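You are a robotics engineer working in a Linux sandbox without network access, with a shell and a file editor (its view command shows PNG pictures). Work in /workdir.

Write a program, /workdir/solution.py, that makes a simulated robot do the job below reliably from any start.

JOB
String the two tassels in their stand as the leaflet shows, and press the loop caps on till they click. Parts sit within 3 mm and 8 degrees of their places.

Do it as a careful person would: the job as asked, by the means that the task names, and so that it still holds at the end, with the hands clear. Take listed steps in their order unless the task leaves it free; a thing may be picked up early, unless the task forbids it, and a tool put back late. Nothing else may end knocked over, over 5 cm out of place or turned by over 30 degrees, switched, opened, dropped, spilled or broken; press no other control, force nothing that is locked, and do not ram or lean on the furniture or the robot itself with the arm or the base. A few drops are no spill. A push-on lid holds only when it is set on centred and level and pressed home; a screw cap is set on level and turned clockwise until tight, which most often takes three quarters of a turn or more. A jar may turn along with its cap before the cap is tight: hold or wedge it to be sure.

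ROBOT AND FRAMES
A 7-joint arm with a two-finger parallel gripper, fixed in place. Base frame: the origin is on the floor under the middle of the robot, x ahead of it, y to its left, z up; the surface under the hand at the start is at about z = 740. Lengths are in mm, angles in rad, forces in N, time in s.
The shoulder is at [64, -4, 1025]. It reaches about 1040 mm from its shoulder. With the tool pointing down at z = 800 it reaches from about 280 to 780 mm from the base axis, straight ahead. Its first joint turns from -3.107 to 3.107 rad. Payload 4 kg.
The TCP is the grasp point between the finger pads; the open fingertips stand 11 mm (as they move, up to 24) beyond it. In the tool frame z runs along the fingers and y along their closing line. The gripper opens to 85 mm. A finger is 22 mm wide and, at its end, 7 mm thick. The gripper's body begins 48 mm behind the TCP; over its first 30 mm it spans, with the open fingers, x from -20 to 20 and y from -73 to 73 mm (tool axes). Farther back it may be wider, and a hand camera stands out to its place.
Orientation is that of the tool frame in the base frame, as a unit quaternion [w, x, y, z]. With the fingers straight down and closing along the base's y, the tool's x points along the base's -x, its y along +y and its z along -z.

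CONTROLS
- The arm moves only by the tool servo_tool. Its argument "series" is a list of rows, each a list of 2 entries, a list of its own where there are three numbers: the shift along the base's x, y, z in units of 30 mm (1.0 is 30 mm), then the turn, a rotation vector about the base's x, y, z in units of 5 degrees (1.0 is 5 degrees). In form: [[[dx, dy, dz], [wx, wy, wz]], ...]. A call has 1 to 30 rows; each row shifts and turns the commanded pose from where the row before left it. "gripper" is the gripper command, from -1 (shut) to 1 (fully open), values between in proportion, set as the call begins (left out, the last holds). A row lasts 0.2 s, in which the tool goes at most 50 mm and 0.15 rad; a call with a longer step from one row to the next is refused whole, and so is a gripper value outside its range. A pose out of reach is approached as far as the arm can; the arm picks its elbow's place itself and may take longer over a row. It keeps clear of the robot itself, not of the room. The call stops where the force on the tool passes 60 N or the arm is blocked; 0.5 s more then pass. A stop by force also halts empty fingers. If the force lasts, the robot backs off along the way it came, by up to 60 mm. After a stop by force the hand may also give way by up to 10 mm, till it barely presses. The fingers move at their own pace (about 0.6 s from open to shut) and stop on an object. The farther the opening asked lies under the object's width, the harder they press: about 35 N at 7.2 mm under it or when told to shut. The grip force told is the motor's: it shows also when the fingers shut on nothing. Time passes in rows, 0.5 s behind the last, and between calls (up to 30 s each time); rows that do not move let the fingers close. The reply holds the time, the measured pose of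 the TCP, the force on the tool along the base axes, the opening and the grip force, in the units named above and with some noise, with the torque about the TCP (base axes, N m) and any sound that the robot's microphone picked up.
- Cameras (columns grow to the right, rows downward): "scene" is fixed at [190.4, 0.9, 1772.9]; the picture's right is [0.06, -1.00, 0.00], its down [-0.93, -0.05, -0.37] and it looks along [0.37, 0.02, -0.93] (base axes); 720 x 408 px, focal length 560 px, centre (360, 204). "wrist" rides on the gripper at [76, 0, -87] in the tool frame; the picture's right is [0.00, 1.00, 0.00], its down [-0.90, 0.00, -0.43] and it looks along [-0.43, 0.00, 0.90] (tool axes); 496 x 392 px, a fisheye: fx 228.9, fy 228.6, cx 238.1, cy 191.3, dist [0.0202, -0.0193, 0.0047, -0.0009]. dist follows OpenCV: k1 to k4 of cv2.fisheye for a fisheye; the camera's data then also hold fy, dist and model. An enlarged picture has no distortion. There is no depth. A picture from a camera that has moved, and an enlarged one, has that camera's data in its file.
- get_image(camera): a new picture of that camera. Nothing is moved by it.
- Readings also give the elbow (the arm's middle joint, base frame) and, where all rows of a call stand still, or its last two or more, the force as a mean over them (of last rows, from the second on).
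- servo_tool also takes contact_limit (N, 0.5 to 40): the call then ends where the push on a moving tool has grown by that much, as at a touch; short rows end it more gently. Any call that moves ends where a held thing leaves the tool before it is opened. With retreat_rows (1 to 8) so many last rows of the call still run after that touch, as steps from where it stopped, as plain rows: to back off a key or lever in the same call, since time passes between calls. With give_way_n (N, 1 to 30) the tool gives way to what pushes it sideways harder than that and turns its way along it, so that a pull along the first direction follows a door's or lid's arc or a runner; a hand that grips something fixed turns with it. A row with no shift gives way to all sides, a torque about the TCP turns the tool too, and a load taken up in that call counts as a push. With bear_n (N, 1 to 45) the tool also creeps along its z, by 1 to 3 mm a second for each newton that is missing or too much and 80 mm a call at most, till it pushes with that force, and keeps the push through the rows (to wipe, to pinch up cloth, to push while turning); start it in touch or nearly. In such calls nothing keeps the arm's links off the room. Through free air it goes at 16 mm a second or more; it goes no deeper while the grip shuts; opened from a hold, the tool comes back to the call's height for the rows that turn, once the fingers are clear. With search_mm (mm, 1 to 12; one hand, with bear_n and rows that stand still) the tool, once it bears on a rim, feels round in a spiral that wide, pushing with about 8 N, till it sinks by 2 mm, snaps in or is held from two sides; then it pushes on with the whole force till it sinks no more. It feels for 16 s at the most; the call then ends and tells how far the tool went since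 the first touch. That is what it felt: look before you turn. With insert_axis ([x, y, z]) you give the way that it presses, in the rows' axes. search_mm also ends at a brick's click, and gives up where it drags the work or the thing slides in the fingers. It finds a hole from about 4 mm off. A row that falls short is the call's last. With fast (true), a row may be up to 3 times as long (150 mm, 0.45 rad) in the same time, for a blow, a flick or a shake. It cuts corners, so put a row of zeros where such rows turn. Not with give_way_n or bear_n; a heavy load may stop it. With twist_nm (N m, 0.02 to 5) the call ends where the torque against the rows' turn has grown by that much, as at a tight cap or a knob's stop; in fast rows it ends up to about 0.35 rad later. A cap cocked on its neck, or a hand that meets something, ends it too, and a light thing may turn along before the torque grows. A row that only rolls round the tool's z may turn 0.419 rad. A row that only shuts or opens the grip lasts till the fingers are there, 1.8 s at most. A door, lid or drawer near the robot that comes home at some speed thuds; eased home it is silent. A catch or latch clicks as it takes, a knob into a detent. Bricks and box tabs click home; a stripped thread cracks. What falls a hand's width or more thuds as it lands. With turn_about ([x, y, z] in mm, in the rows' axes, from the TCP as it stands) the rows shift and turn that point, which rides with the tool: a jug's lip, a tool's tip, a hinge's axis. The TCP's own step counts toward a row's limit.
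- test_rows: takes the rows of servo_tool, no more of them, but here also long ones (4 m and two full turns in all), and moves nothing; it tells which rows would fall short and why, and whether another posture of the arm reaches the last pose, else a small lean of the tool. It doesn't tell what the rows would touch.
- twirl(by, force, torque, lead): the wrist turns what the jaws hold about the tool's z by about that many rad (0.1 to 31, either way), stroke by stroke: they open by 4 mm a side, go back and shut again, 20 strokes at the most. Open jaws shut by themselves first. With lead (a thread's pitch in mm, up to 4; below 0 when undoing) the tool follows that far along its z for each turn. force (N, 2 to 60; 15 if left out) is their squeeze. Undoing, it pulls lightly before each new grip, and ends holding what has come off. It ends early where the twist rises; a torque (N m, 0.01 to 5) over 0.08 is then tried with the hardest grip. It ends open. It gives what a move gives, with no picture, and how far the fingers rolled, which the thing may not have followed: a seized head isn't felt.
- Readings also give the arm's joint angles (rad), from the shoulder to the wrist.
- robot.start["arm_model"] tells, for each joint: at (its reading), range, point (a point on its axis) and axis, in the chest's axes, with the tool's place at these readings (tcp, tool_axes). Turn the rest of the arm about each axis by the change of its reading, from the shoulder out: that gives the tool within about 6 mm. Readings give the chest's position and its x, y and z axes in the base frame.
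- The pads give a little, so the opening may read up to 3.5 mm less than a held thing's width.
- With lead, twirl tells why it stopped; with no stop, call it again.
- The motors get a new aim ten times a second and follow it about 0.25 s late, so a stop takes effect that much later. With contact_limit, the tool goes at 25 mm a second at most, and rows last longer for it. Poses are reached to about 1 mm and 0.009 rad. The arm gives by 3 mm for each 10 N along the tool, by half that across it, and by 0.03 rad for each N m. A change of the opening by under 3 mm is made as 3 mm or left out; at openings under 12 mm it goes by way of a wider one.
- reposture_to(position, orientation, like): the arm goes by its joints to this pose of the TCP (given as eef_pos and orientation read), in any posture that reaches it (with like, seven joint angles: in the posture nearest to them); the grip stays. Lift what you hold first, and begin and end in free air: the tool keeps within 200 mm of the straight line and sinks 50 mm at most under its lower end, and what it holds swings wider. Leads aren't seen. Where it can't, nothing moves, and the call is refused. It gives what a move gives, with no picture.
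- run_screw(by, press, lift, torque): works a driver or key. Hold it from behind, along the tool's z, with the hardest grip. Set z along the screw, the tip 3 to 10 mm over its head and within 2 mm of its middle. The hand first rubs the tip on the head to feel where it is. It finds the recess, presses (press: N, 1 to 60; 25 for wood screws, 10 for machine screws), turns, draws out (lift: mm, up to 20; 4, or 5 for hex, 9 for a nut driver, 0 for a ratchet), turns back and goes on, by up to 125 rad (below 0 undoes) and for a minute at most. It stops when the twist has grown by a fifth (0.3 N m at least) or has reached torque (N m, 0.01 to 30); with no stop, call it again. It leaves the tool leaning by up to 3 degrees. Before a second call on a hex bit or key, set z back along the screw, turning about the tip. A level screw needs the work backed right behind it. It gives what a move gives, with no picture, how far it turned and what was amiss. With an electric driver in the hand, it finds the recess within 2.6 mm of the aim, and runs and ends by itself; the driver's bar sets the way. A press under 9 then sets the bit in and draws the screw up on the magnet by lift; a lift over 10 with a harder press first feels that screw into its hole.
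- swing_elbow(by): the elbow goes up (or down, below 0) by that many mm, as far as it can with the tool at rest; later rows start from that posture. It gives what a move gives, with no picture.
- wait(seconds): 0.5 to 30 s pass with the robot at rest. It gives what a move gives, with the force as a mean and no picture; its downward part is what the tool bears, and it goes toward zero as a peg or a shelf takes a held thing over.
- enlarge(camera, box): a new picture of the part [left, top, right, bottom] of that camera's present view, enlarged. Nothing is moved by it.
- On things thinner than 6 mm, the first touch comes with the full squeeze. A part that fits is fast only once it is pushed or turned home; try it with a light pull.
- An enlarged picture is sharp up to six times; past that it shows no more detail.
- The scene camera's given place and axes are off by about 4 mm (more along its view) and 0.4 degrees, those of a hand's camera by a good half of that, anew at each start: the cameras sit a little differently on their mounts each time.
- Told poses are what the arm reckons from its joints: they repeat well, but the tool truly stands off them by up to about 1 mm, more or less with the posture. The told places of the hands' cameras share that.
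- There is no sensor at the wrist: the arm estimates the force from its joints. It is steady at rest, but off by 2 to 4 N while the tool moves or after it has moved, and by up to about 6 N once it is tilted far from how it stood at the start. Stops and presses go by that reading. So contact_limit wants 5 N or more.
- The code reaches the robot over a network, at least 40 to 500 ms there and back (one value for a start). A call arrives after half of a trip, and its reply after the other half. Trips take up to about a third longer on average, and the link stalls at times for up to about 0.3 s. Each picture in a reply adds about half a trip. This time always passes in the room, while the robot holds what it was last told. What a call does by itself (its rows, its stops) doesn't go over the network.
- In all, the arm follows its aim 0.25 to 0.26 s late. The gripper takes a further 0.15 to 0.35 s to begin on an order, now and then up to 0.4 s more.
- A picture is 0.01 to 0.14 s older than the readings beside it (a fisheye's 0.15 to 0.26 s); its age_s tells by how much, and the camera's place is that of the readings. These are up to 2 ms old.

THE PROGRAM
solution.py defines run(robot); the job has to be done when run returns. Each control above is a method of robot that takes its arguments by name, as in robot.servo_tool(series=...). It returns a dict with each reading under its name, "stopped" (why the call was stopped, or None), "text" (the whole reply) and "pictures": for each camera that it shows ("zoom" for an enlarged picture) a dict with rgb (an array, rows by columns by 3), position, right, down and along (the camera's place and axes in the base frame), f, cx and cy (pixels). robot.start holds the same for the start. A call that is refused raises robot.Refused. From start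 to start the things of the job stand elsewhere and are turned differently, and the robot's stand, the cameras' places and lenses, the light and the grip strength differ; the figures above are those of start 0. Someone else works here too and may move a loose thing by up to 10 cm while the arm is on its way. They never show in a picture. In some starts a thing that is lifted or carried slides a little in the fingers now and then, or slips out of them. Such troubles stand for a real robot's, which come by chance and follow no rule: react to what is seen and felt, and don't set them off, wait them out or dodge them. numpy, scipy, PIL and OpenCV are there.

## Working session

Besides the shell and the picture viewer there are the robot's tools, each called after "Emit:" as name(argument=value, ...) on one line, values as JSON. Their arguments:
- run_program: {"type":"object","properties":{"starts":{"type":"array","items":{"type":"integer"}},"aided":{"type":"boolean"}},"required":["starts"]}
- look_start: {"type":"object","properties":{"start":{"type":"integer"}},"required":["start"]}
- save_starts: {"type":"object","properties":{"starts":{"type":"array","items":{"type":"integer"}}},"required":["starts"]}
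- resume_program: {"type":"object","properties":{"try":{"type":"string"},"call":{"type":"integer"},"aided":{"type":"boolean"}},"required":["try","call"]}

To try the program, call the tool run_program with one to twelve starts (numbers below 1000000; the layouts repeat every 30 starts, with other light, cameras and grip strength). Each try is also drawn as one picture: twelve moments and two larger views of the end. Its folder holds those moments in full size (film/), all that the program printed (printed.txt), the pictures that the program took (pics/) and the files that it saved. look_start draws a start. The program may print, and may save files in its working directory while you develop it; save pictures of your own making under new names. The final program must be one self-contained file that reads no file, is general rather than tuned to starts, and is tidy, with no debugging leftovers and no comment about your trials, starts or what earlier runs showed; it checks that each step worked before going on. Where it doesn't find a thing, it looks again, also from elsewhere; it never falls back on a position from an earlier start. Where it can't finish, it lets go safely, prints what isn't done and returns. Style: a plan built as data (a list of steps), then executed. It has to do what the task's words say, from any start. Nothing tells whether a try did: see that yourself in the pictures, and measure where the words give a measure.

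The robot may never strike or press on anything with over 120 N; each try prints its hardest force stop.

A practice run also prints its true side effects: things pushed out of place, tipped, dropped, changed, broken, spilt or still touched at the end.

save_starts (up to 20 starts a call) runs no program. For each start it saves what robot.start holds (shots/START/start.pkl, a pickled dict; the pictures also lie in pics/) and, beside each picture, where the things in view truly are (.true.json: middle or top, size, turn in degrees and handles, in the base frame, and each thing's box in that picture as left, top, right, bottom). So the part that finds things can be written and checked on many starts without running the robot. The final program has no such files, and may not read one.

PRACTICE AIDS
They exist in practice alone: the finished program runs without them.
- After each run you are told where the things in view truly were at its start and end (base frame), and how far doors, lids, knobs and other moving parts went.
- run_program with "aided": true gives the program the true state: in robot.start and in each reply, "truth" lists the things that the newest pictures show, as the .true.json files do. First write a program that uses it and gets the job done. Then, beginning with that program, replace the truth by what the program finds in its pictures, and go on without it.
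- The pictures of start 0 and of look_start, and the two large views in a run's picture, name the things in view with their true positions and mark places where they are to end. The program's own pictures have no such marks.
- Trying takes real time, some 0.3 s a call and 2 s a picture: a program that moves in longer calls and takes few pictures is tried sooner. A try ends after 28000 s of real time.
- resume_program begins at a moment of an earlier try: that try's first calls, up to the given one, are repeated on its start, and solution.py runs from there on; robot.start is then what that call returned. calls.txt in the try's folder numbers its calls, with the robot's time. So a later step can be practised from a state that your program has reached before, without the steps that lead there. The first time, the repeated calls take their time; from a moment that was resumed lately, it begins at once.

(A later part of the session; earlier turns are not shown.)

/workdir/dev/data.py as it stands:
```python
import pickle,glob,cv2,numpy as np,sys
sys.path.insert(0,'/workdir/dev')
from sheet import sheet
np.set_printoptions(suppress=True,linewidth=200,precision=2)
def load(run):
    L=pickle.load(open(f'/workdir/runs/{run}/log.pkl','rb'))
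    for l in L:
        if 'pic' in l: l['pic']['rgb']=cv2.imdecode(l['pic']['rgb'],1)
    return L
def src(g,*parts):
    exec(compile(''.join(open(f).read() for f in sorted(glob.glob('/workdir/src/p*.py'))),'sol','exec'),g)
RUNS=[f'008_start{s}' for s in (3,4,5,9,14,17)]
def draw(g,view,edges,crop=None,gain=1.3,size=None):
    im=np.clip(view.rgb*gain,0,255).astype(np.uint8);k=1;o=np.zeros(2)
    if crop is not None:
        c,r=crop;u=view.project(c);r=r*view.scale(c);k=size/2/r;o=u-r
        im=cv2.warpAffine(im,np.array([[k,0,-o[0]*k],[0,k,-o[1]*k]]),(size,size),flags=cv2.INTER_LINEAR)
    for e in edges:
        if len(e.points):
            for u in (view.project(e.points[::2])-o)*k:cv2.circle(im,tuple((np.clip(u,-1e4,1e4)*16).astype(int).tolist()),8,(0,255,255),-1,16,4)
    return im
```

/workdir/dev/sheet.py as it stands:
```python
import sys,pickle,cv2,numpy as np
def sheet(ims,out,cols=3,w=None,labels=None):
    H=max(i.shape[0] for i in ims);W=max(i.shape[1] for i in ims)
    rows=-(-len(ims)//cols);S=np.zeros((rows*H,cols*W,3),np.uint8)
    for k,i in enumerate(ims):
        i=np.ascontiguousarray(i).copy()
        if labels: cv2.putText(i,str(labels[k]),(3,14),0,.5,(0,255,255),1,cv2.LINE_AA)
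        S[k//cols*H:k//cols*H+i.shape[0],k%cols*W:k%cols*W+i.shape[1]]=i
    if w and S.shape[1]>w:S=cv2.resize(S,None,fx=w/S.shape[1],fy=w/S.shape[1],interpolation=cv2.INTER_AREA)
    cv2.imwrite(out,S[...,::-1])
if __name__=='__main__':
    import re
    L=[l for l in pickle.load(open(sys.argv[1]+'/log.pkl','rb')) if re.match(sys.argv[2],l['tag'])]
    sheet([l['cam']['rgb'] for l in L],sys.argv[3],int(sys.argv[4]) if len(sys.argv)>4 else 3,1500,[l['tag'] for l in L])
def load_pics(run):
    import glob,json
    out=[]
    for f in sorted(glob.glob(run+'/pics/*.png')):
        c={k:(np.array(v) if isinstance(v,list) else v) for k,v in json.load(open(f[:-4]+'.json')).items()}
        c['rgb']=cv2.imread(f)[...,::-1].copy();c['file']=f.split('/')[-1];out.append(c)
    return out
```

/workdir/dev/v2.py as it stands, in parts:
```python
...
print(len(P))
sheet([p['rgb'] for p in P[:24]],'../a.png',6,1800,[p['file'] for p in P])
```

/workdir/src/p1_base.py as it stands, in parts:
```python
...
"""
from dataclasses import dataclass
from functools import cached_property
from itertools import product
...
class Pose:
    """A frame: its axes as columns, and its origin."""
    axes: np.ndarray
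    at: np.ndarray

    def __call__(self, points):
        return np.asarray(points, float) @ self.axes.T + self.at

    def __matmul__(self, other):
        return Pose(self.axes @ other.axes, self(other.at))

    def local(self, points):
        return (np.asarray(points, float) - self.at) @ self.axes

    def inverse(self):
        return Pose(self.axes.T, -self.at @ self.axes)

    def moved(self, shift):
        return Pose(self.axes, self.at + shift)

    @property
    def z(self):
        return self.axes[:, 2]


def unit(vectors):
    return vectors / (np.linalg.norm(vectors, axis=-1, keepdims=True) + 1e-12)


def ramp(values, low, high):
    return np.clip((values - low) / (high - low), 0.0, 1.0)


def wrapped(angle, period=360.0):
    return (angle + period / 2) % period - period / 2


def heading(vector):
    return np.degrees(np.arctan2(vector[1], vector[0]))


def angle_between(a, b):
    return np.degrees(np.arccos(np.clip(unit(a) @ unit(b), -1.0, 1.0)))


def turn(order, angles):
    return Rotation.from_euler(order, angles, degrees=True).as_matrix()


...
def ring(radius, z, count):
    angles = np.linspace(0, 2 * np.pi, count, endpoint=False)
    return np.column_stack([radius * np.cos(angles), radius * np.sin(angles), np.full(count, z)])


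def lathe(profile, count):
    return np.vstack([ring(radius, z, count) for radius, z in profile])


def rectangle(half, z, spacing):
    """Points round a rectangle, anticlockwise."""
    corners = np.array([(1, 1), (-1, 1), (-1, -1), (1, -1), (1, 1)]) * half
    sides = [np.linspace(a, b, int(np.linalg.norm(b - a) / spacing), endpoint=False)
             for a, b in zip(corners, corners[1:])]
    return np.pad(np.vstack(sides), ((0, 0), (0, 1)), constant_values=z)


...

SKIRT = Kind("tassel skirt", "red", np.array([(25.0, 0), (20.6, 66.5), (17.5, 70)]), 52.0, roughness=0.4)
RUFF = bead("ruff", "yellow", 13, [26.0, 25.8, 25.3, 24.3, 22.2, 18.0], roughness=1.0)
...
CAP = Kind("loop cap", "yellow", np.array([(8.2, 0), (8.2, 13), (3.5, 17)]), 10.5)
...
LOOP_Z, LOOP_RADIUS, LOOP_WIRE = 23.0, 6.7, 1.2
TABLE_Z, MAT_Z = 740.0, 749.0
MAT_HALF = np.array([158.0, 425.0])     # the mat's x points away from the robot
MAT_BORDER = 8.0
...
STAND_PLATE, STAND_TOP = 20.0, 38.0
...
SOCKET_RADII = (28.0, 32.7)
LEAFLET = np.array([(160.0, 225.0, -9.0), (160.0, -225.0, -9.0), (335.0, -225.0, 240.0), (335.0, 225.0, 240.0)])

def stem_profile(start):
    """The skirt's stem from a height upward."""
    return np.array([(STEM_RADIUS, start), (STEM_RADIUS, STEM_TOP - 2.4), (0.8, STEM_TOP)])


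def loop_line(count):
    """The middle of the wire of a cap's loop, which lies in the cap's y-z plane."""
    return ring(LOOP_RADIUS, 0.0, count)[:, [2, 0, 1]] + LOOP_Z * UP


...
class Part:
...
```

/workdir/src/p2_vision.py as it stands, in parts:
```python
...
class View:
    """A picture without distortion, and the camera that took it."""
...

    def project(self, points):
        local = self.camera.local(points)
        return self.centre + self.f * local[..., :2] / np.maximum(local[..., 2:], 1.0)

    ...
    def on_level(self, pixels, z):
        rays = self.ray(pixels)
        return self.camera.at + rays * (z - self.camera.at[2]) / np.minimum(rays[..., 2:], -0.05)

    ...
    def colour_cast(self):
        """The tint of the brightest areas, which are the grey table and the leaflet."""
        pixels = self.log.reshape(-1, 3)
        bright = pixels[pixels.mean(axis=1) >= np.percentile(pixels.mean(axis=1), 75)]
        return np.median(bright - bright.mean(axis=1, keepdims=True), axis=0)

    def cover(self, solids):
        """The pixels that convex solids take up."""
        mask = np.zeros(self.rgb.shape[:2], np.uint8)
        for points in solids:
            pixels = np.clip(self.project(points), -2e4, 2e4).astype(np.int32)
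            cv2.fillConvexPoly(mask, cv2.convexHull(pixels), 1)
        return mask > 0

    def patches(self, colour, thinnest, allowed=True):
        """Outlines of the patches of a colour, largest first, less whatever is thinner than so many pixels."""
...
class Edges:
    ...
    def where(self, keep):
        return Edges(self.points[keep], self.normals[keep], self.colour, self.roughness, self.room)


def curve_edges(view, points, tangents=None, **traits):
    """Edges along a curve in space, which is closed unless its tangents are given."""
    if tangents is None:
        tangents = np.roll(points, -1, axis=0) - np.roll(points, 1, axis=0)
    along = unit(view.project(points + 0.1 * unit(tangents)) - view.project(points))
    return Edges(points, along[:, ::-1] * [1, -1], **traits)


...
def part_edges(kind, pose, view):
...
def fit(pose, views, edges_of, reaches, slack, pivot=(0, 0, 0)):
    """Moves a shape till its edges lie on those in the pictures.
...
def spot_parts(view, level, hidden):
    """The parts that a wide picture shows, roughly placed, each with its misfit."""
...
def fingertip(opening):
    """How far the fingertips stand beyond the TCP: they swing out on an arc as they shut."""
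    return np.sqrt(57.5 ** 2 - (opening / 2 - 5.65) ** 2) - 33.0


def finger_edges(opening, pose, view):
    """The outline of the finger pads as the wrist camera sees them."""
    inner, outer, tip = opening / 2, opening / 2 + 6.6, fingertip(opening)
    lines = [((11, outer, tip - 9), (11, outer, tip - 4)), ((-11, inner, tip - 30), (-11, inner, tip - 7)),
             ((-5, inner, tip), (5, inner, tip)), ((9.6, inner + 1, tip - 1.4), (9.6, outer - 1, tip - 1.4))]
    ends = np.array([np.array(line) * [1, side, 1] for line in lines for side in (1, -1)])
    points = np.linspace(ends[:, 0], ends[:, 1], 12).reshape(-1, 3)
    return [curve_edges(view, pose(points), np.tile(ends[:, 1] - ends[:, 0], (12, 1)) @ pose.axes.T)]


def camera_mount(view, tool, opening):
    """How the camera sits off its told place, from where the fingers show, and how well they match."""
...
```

View /workdir/a.png

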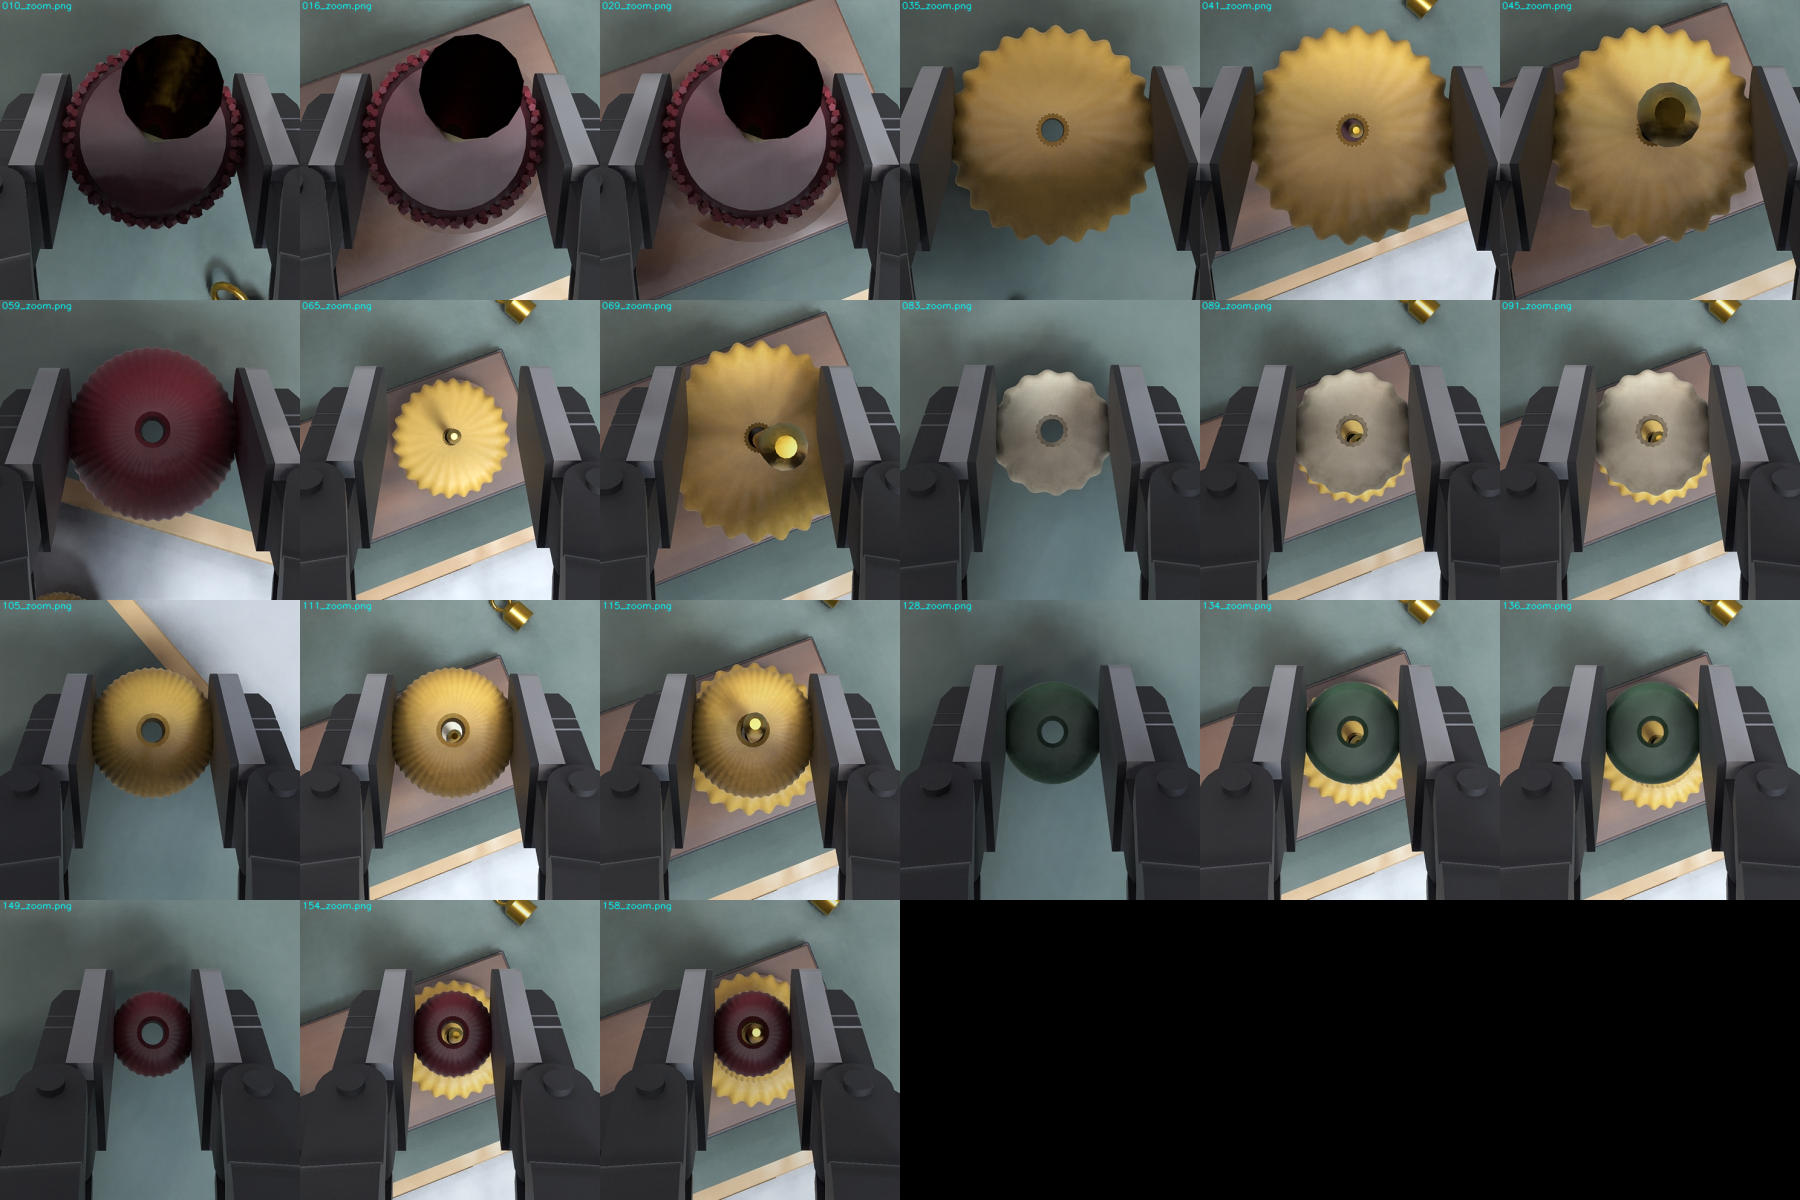

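```bash
cd /workdir && python - <<'E'
import re
p=open('src/p1_base.py').read()
p=p.replace('MAT_HALF = np.array([158.0, 425.0]) ','MAT_HALF = np.array([158.0, 428.0]) ')
p=p.replace('LEAFLET = np.array([(160.0, 225.0, -9.0), (160.0, -225.0, -9.0), (335.0, -225.0, 240.0), (335.0, 225.0, 240.0)])',
 'LEAFLET = np.array([(162.0, 240.0, -9.0), (162.0, -260.0, -9.0), (335.0, -260.0, 240.0), (335.0, 240.0, 240.0)])')
p=p.replace('from dataclasses import dataclass\n','from copy import copy\nfrom dataclasses import dataclass\n')
p=p.replace('''def rectangle(half, z, spacing):
    """Points round a rectangle, anticlockwise."""
    corners = np.array([(1, 1), (-1, 1), (-1, -1), (1, -1), (1, 1)]) * half
    sides = [np.linspace(a, b, int(np.linalg.norm(b - a) / spacing), endpoint=False)
             for a, b in zip(corners, corners[1:])]
    return np.pad(np.vstack(sides), ((0, 0), (0, 1)), constant_values=z)
''','''def dotted(corners, spacing):
    """Points along a line through some corners."""
    return np.vstack([*(np.linspace(a, b, int(np.linalg.norm(b - a) / spacing) + 1, endpoint=False)
                        for a, b in zip(corners, corners[1:])), corners[-1]])


def rectangle(half, z, spacing):
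    """Points round a rectangle, anticlockwise."""
    corners = np.array([(1, 1), (-1, 1), (-1, -1), (1, -1), (1, 1)]) * half
    return np.pad(dotted(corners, spacing)[:-1], ((0, 0), (0, 1)), constant_values=z)
''')
p=p.replace('''    @property
    def middle(self):
        return self.pose(self.kind.middle)
''','''    @property
    def middle(self):
        return self.pose(self.kind.middle)

    @cached_property
    def solids(self):
        """The part as convex solids, each given by points on its surface."""
        solids = [lathe(dotted(self.kind.profile, 7), 20)]
        if self.kind is SKIRT:
            solids.append(lathe(dotted(stem_profile(SKIRT.height), 6), 4))
        if self.kind is CAP:
            solids.append(loop_line(12, LOOP_RADIUS + LOOP_WIRE))
        return [self.pose(solid) for solid in solids]

    @property
    def points(self):
        return np.vstack(self.solids)

    def turned(self, axes):
        """The part with other axes, and its middle where it is."""
        return Part(self.kind, Pose(axes, self.middle - axes @ self.kind.middle))

    def flipped(self):
        return self.turned(self.pose.axes * [1, -1, -1])
''')
p=p.replace('''def loop_line(count):
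    """The middle of the wire of a cap's loop, which lies in the cap's y-z plane."""
    return ring(LOOP_RADIUS, 0.0, count)''','''def loop_line(count, radius=LOOP_RADIUS):
    """A circle round a cap's loop, which lies in the cap's y-z plane."""
    return ring(radius, 0.0, count)''')
open('src/p1_base.py','w').write(p)

v=open('src/p2_vision.py').read()
v=v.replace('''    def project(self, points):''','''    def within(self, frame):
        """The same view, with the camera's place given in another frame."""
        view = copy(self)
        view.camera = frame.inverse() @ self.camera
        return view

    def project(self, points):''')
v=v.replace('''def finger_edges(''','''def hand_boxes(opening):
    """The hand as boxes in the tool frame, each by its least and greatest corner: fingers first, from their tips."""
    gap, tip = opening / 2, fingertip(opening)
    finger = np.array([((-11, gap, tip - 38), (11, gap + 7.5, tip)),
                       ((-7, gap + 7, tip - 38), (7, gap + 15, tip - 6)),
                       ((-20, min(gap, 12), -48), (20, gap + 38, tip - 40))])
    body = [((-20, -73, -78), (20, 73, -48)), ((-30, -73, -105), (30, 73, -78)), ((-60, -22, -124), (-36, 22, -85))]
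    cameras = [((64, -17, -120), (100, 17, -80)), ((38, -8, -130), (70, 8, -108)), ((30, -47, -170), (80, 47, -143))]
    wrist = [((-38, -38, -260), (38, 38, -105)), ((-65, -65, -360), (65, 65, -255))]
    return np.sort([box * [1, side, 1] for box in finger for side in (1, -1)] + body + cameras + wrist, axis=1)


def hand_corners(opening):
    return hand_boxes(opening)[:, list(product((0, 1), repeat=3)), (0, 1, 2)]


def hand_gap(boxes, points):
    """The least distance between boxes and points."""
    outside = np.maximum(np.maximum(boxes[:, :1] - points, points - boxes[:, 1:]), 0.0)
    return np.sqrt(np.einsum("bpc,bpc->bp", outside, outside).min(initial=1e6))


def finger_edges(''')
open('src/p2_vision.py','w').write(v)
E
cd dev && cat > t3.py <<'E'
from data import *
import time
src(globals())
def block(points):
    (x,y),(w,h),a=cv2.minAreaRect(points[:,:2].astype(np.float32))
    if w>h:w,h,a=h,w,a+90
    a=wrapped(a-heading((x,y)),180)+heading((x,y))
    return Pose(turn('Z',a),np.array([x,y,MAT_Z])),np.array([w,h])
ims=[]
for r in RUNS:
    L=load(r);cast=View(L[1]['pic']).colour_cast();l=L[0];tool=Pose(l['R'],l['p'])
    mount,m=camera_mount(View(l['pic']),tool,l['opening'])
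    W=[l for l in L if l['tag'] in('over','wide')]
    V=[View(l['pic'],mount,cast) for l in W]
    mat,sz=block(V[0].on_level(V[0].patches('felt',7)[0],MAT_Z))
    mat2,m=fit(mat,V,lambda pose,view:[curve_edges(view,pose(rectangle(MAT_HALF-MAT_BORDER,0,12)[::-1]),colour='felt')],(20,8,4,2),((20,20,.01),(.001,.001,3)))
    print(r,sz,mat.at,mat2.at,heading(mat2.axes[:,0]),m)
    ps=[block(V[0].on_level(p,MAT_Z+STAND_PLATE)) for p in V[0].patches('walnut',9)]
    print('  ',[(mat2.local(p.at),s) for p,s in ps])
    mat=mat2
    level=lambda p:np.where(np.all(np.abs(mat.local(p)[...,:2])<MAT_HALF,-1),MAT_Z,TABLE_Z)
    T=W[1]['T'];seen=np.zeros(len(T),int);t0=time.time()
    for l,v in list(zip(W,V))[1:]:
        tool=Pose(l['R'],l['p']);bad=False
        hid=[mat(LEAFLET),*tool(hand_corners(85)[:7])]
        F=spot_parts(v,level,hid)
        for mis,p in F:
            d=[np.linalg.norm((t['centre']-p.middle)[:2])-(57 if t['name']=='tassel skirt' and t['tilt'] else 0) for t in T];i=np.argmin(d)
            if T[i]['name']!=p.kind.name or d[i]>5:print('   ',len(ims),p.kind.name,round(mis,1),mat.local(p.middle),T[i]['name'],round(d[i],1));bad=True
            else:seen[i]+=1
        if bad:
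            im=draw(0,v,sum([part_edges(p.kind,p.pose,v)[:1] for _,p in F],[]));im[v.cover(hid)]=im[v.cover(hid)]//2+np.uint8([0,0,60]);ims.append(im)
    print('  ',seen,time.time()-t0)
sheet(ims[:12],'../a.png',4,1800,list(range(99)))
E
python t3.py
```

```text
008_start3 [298.7  836.98] [657.73  34.18 749.  ] [658.44  32.71 749.  ] 0.23648102360291282 0.49563822284909625
   [(array([-83.31,   1.67,  -0.  ]), array([ 78.14, 221.15])), (array([ 200.46, -148.34,   -0.  ]), array([ 52.24, 146.69])), (array([-409.59, -309.37,   -0.  ]), array([ 48.49, 113.08])), (array([-425.  ,  257.27,   -0.  ]), array([58.22, 79.7 ]))]
    0 small bead 2.2 [ 132.21 -843.93    3.69] ruff 447.4
    0 loop cap 1.0 [  76.9  -204.23    7.82] loop cap 5.9
    1 ruff 2.6 [   5.58 -423.81   -6.53] ruff 9.1
    1 loop cap 1.0 [  77.42 -203.51   14.38] loop cap 6.7
    2 loop cap 0.6 [-72.56 353.07   4.92] loop cap 6.1
    3 loop cap 0.7 [-74.87 352.06   5.01] loop cap 8.2
    4 loop cap 0.6 [-73.1  353.57   9.36] loop cap 5.9
   [1 2 2 1 3 2 4 4 3 3 1 2 2 0 2 1] 0.19518494606018066
008_start4 [297.5  835.69] [607.34 183.93 749.  ] [608.49 183.73 749.  ] 0.20560038337891054 0.6146812530723735
   [(array([-83.95,   0.48,  -0.  ]), array([ 76.58, 221.58])), (array([ 207.99, -160.  ,   -0.  ]), array([ 55.94, 148.81])), (array([-502.52,  155.16,   -0.  ]), array([ 82.81, 132.1 ])), (array([-402.47,   42.83,   -0.  ]), array([30.66, 33.84]))]
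    5 collar 1.9 [-225.87 -198.08   14.9 ] ball mould 2.0
    6 loop cap 0.6 [ 69.65 -68.66  11.47] loop cap 8.2
    7 loop cap 1.1 [-110.51  269.91    6.12] loop cap 9.3
    7 loop cap 2.1 [ 74.09 -69.09   3.85] loop cap 7.0
    8 loop cap 1.0 [ 69.68 -67.72   8.68] loop cap 9.0
    8 loop cap 0.9 [-109.34  271.39    9.96] loop cap 7.5
    9 loop cap 1.3 [-110.31  272.02   10.04] loop cap 7.2
    10 tassel skirt 0.7 [-112.01  198.79   25.6 ] tassel skirt 6.1
    10 loop cap 0.7 [-108.96  271.06    6.39] loop cap 7.7
   [2 2 3 2 1 3 3 0 3 4 1 2 4 0 2 3] 0.1618976593017578
008_start5 [297.96 835.8 ] [ 629.63 -301.34  749.  ] [ 628.71 -300.74  749.  ] -45.06990800841654 0.5526308711878172
   [(array([-83.34,   1.18,  -0.  ]), array([ 78.15, 222.34])), (array([-465.68,  158.15,   -0.  ]), array([ 97.67, 150.52])), (array([ 209.66, -131.77,   -0.  ]), array([ 58.05, 145.49]))]
    11 small bead 2.4 [   78.69 -1022.75     0.81] tassel skirt 619.1
    11 small bead 1.8 [ 127.42 -868.1     0.89] tassel skirt 475.9
    11 small bead 3.0 [ 133.19 -977.83   -4.79] tassel skirt 583.9
    11 small bead 1.9 [ 133.67 -949.64   -3.69] tassel skirt 556.5
    11 small bead 3.1 [ -34.3  -868.22   -7.18] tassel skirt 462.0
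    12 tassel skirt 0.5 [   8.79 -414.63   29.3 ] tassel skirt 7.3
    12 ruff 1.0 [-217.47 -277.06  -12.91] ruff 5.2
    13 loop cap 0.7 [  98.96 -100.75   10.17] loop cap 6.1
    14 loop cap 0.7 [ 97.98 -98.02  11.45] loop cap 8.7
    14 disc bead 3.0 [  39.76 -139.91   -8.66] disc bead 15.1
    15 loop cap 0.7 [  98.76 -100.47    5.95] loop cap 6.4
    16 loop cap 0.4 [-174.49  195.97   -0.42] loop cap 7.5
    16 collar 1.9 [-177.44  190.08   10.15] loop cap 1.0
    17 loop cap 0.8 [-174.45  195.8    -1.69] loop cap 7.4
    17 collar 1.2 [-177.72  191.32    5.83] loop cap 2.0
   [1 3 1 3 2 2 5 1 5 4 4 4 3 1 0 2] 0.19724321365356445
008_start9 [299.4  842.26] [609.72 -17.65 749.  ] [607.48 -14.37 749.  ] -0.12509194636163207 0.42924284743092594
   [(array([-80.2 ,  -2.96,  -0.  ]), array([ 76.04, 220.53])), (array([-449.92, -281.74,   -0.  ]), array([ 96.24, 158.3 ])), (array([ 215.93, -171.16,   -0.  ]), array([ 51.6 , 151.56])), (array([-403.14,  278.25,   -0.  ]), array([19.68, 31.88]))]
    18 tassel skirt 0.5 [ 113.06 -352.53   29.96] tassel skirt 5.2
    19 tassel skirt 3.0 [ 142.81 -915.36   21.26] bell mould 563.0
    20 tassel skirt 0.6 [ 110.51 -357.54   27.15] tassel skirt 7.5
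    20 loop cap 0.7 [ 112.63 -119.     10.73] loop cap 9.1
    21 tassel skirt 0.6 [ 110.2  -359.42   28.7 ] tassel skirt 9.2
    21 loop cap 0.4 [ 112.8  -118.64    7.82] loop cap 9.1
    22 loop cap 1.0 [ 111.1  -117.94    8.94] loop cap 7.3
    23 ruff 0.6 [ 50.75 113.51   1.59] ruff 5.4
    23 loop cap 0.5 [-46.45 436.79   1.79] loop cap 7.0
    24 loop cap 0.7 [-46.15 436.98   0.89] loop cap 6.6
   [2 4 1 0 3 2 4 0 2 2 3 4 1 2 0 0] 0.1598966121673584
008_start14 [298.35 839.95] [ 283.11 -557.25  749.  ] [ 285.56 -557.92  749.  ] -90.3212780839724 0.48105430551205425
   [(array([-83.32,  -1.94,  -0.  ]), array([ 77.63, 221.75])), (array([ 202.58, -150.16,   -0.  ]), array([ 53.87, 148.03])), (array([-499.48,  160.09,   -0.  ]), array([ 74.53, 109.21])), (array([ 485.78, -119.85,   -0.  ]), array([ 8.9 , 20.63]))]
    25 tassel skirt 1.2 [-239.85 -129.33   12.12] tassel skirt 9.7
    26 loop cap 1.4 [   7.22 -392.67   21.76] ruff 20.2
    27 loop cap 0.7 [-186.78  138.47   -4.24] loop cap 8.2
    27 collar 1.3 [-182.59  133.61    4.7 ] loop cap 2.2
    28 loop cap 1.3 [101.85 372.59  13.08] ball mould 4.6
   [2 0 1 2 2 1 2 2 2 2 2 1 3 0 3 1] 0.1110374927520752
008_start17 [297.64 835.13] [ 657.58 -162.39  749.  ] [ 658.64 -163.55  749.  ] -0.14280593346376774 0.4966450982518622
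   [(array([-83.77,  -0.89,  -0.  ]), array([ 77.65, 221.23])), (array([-452.49, -153.22,   -0.  ]), array([ 82.91, 142.53])), (array([ 200.9 , -149.49,   -0.  ]), array([ 52.36, 149.22]))]
    29 loop cap 0.7 [-176.56 -159.67   -2.82] loop cap 6.0
    30 ruff 1.9 [  30.49 -391.76    9.65] ruff 7.6
    30 loop cap 1.8 [   5.55 -240.96   11.56] ball mould 6.6
    31 small bead 3.0 [ 171.28 -771.55    0.35] ruff 401.6
    31 small bead 1.8 [ 181.45 -728.91   -2.6 ] ruff 366.4
    32 loop cap 1.1 [-178.47 -158.15   -2.51] loop cap 7.3
    32 loop cap 2.6 [-154.43  107.48   -2.23] loop cap 8.5
    33 ruff 2.0 [-118.31  351.33    1.29] ruff 6.9
    34 ball mould 2.3 [-111.93  374.82   25.87] ruff 17.8
   [1 3 3 0 4 3 1 4 0 4 4 1 4 3 2 0] 0.15687942504882812
```

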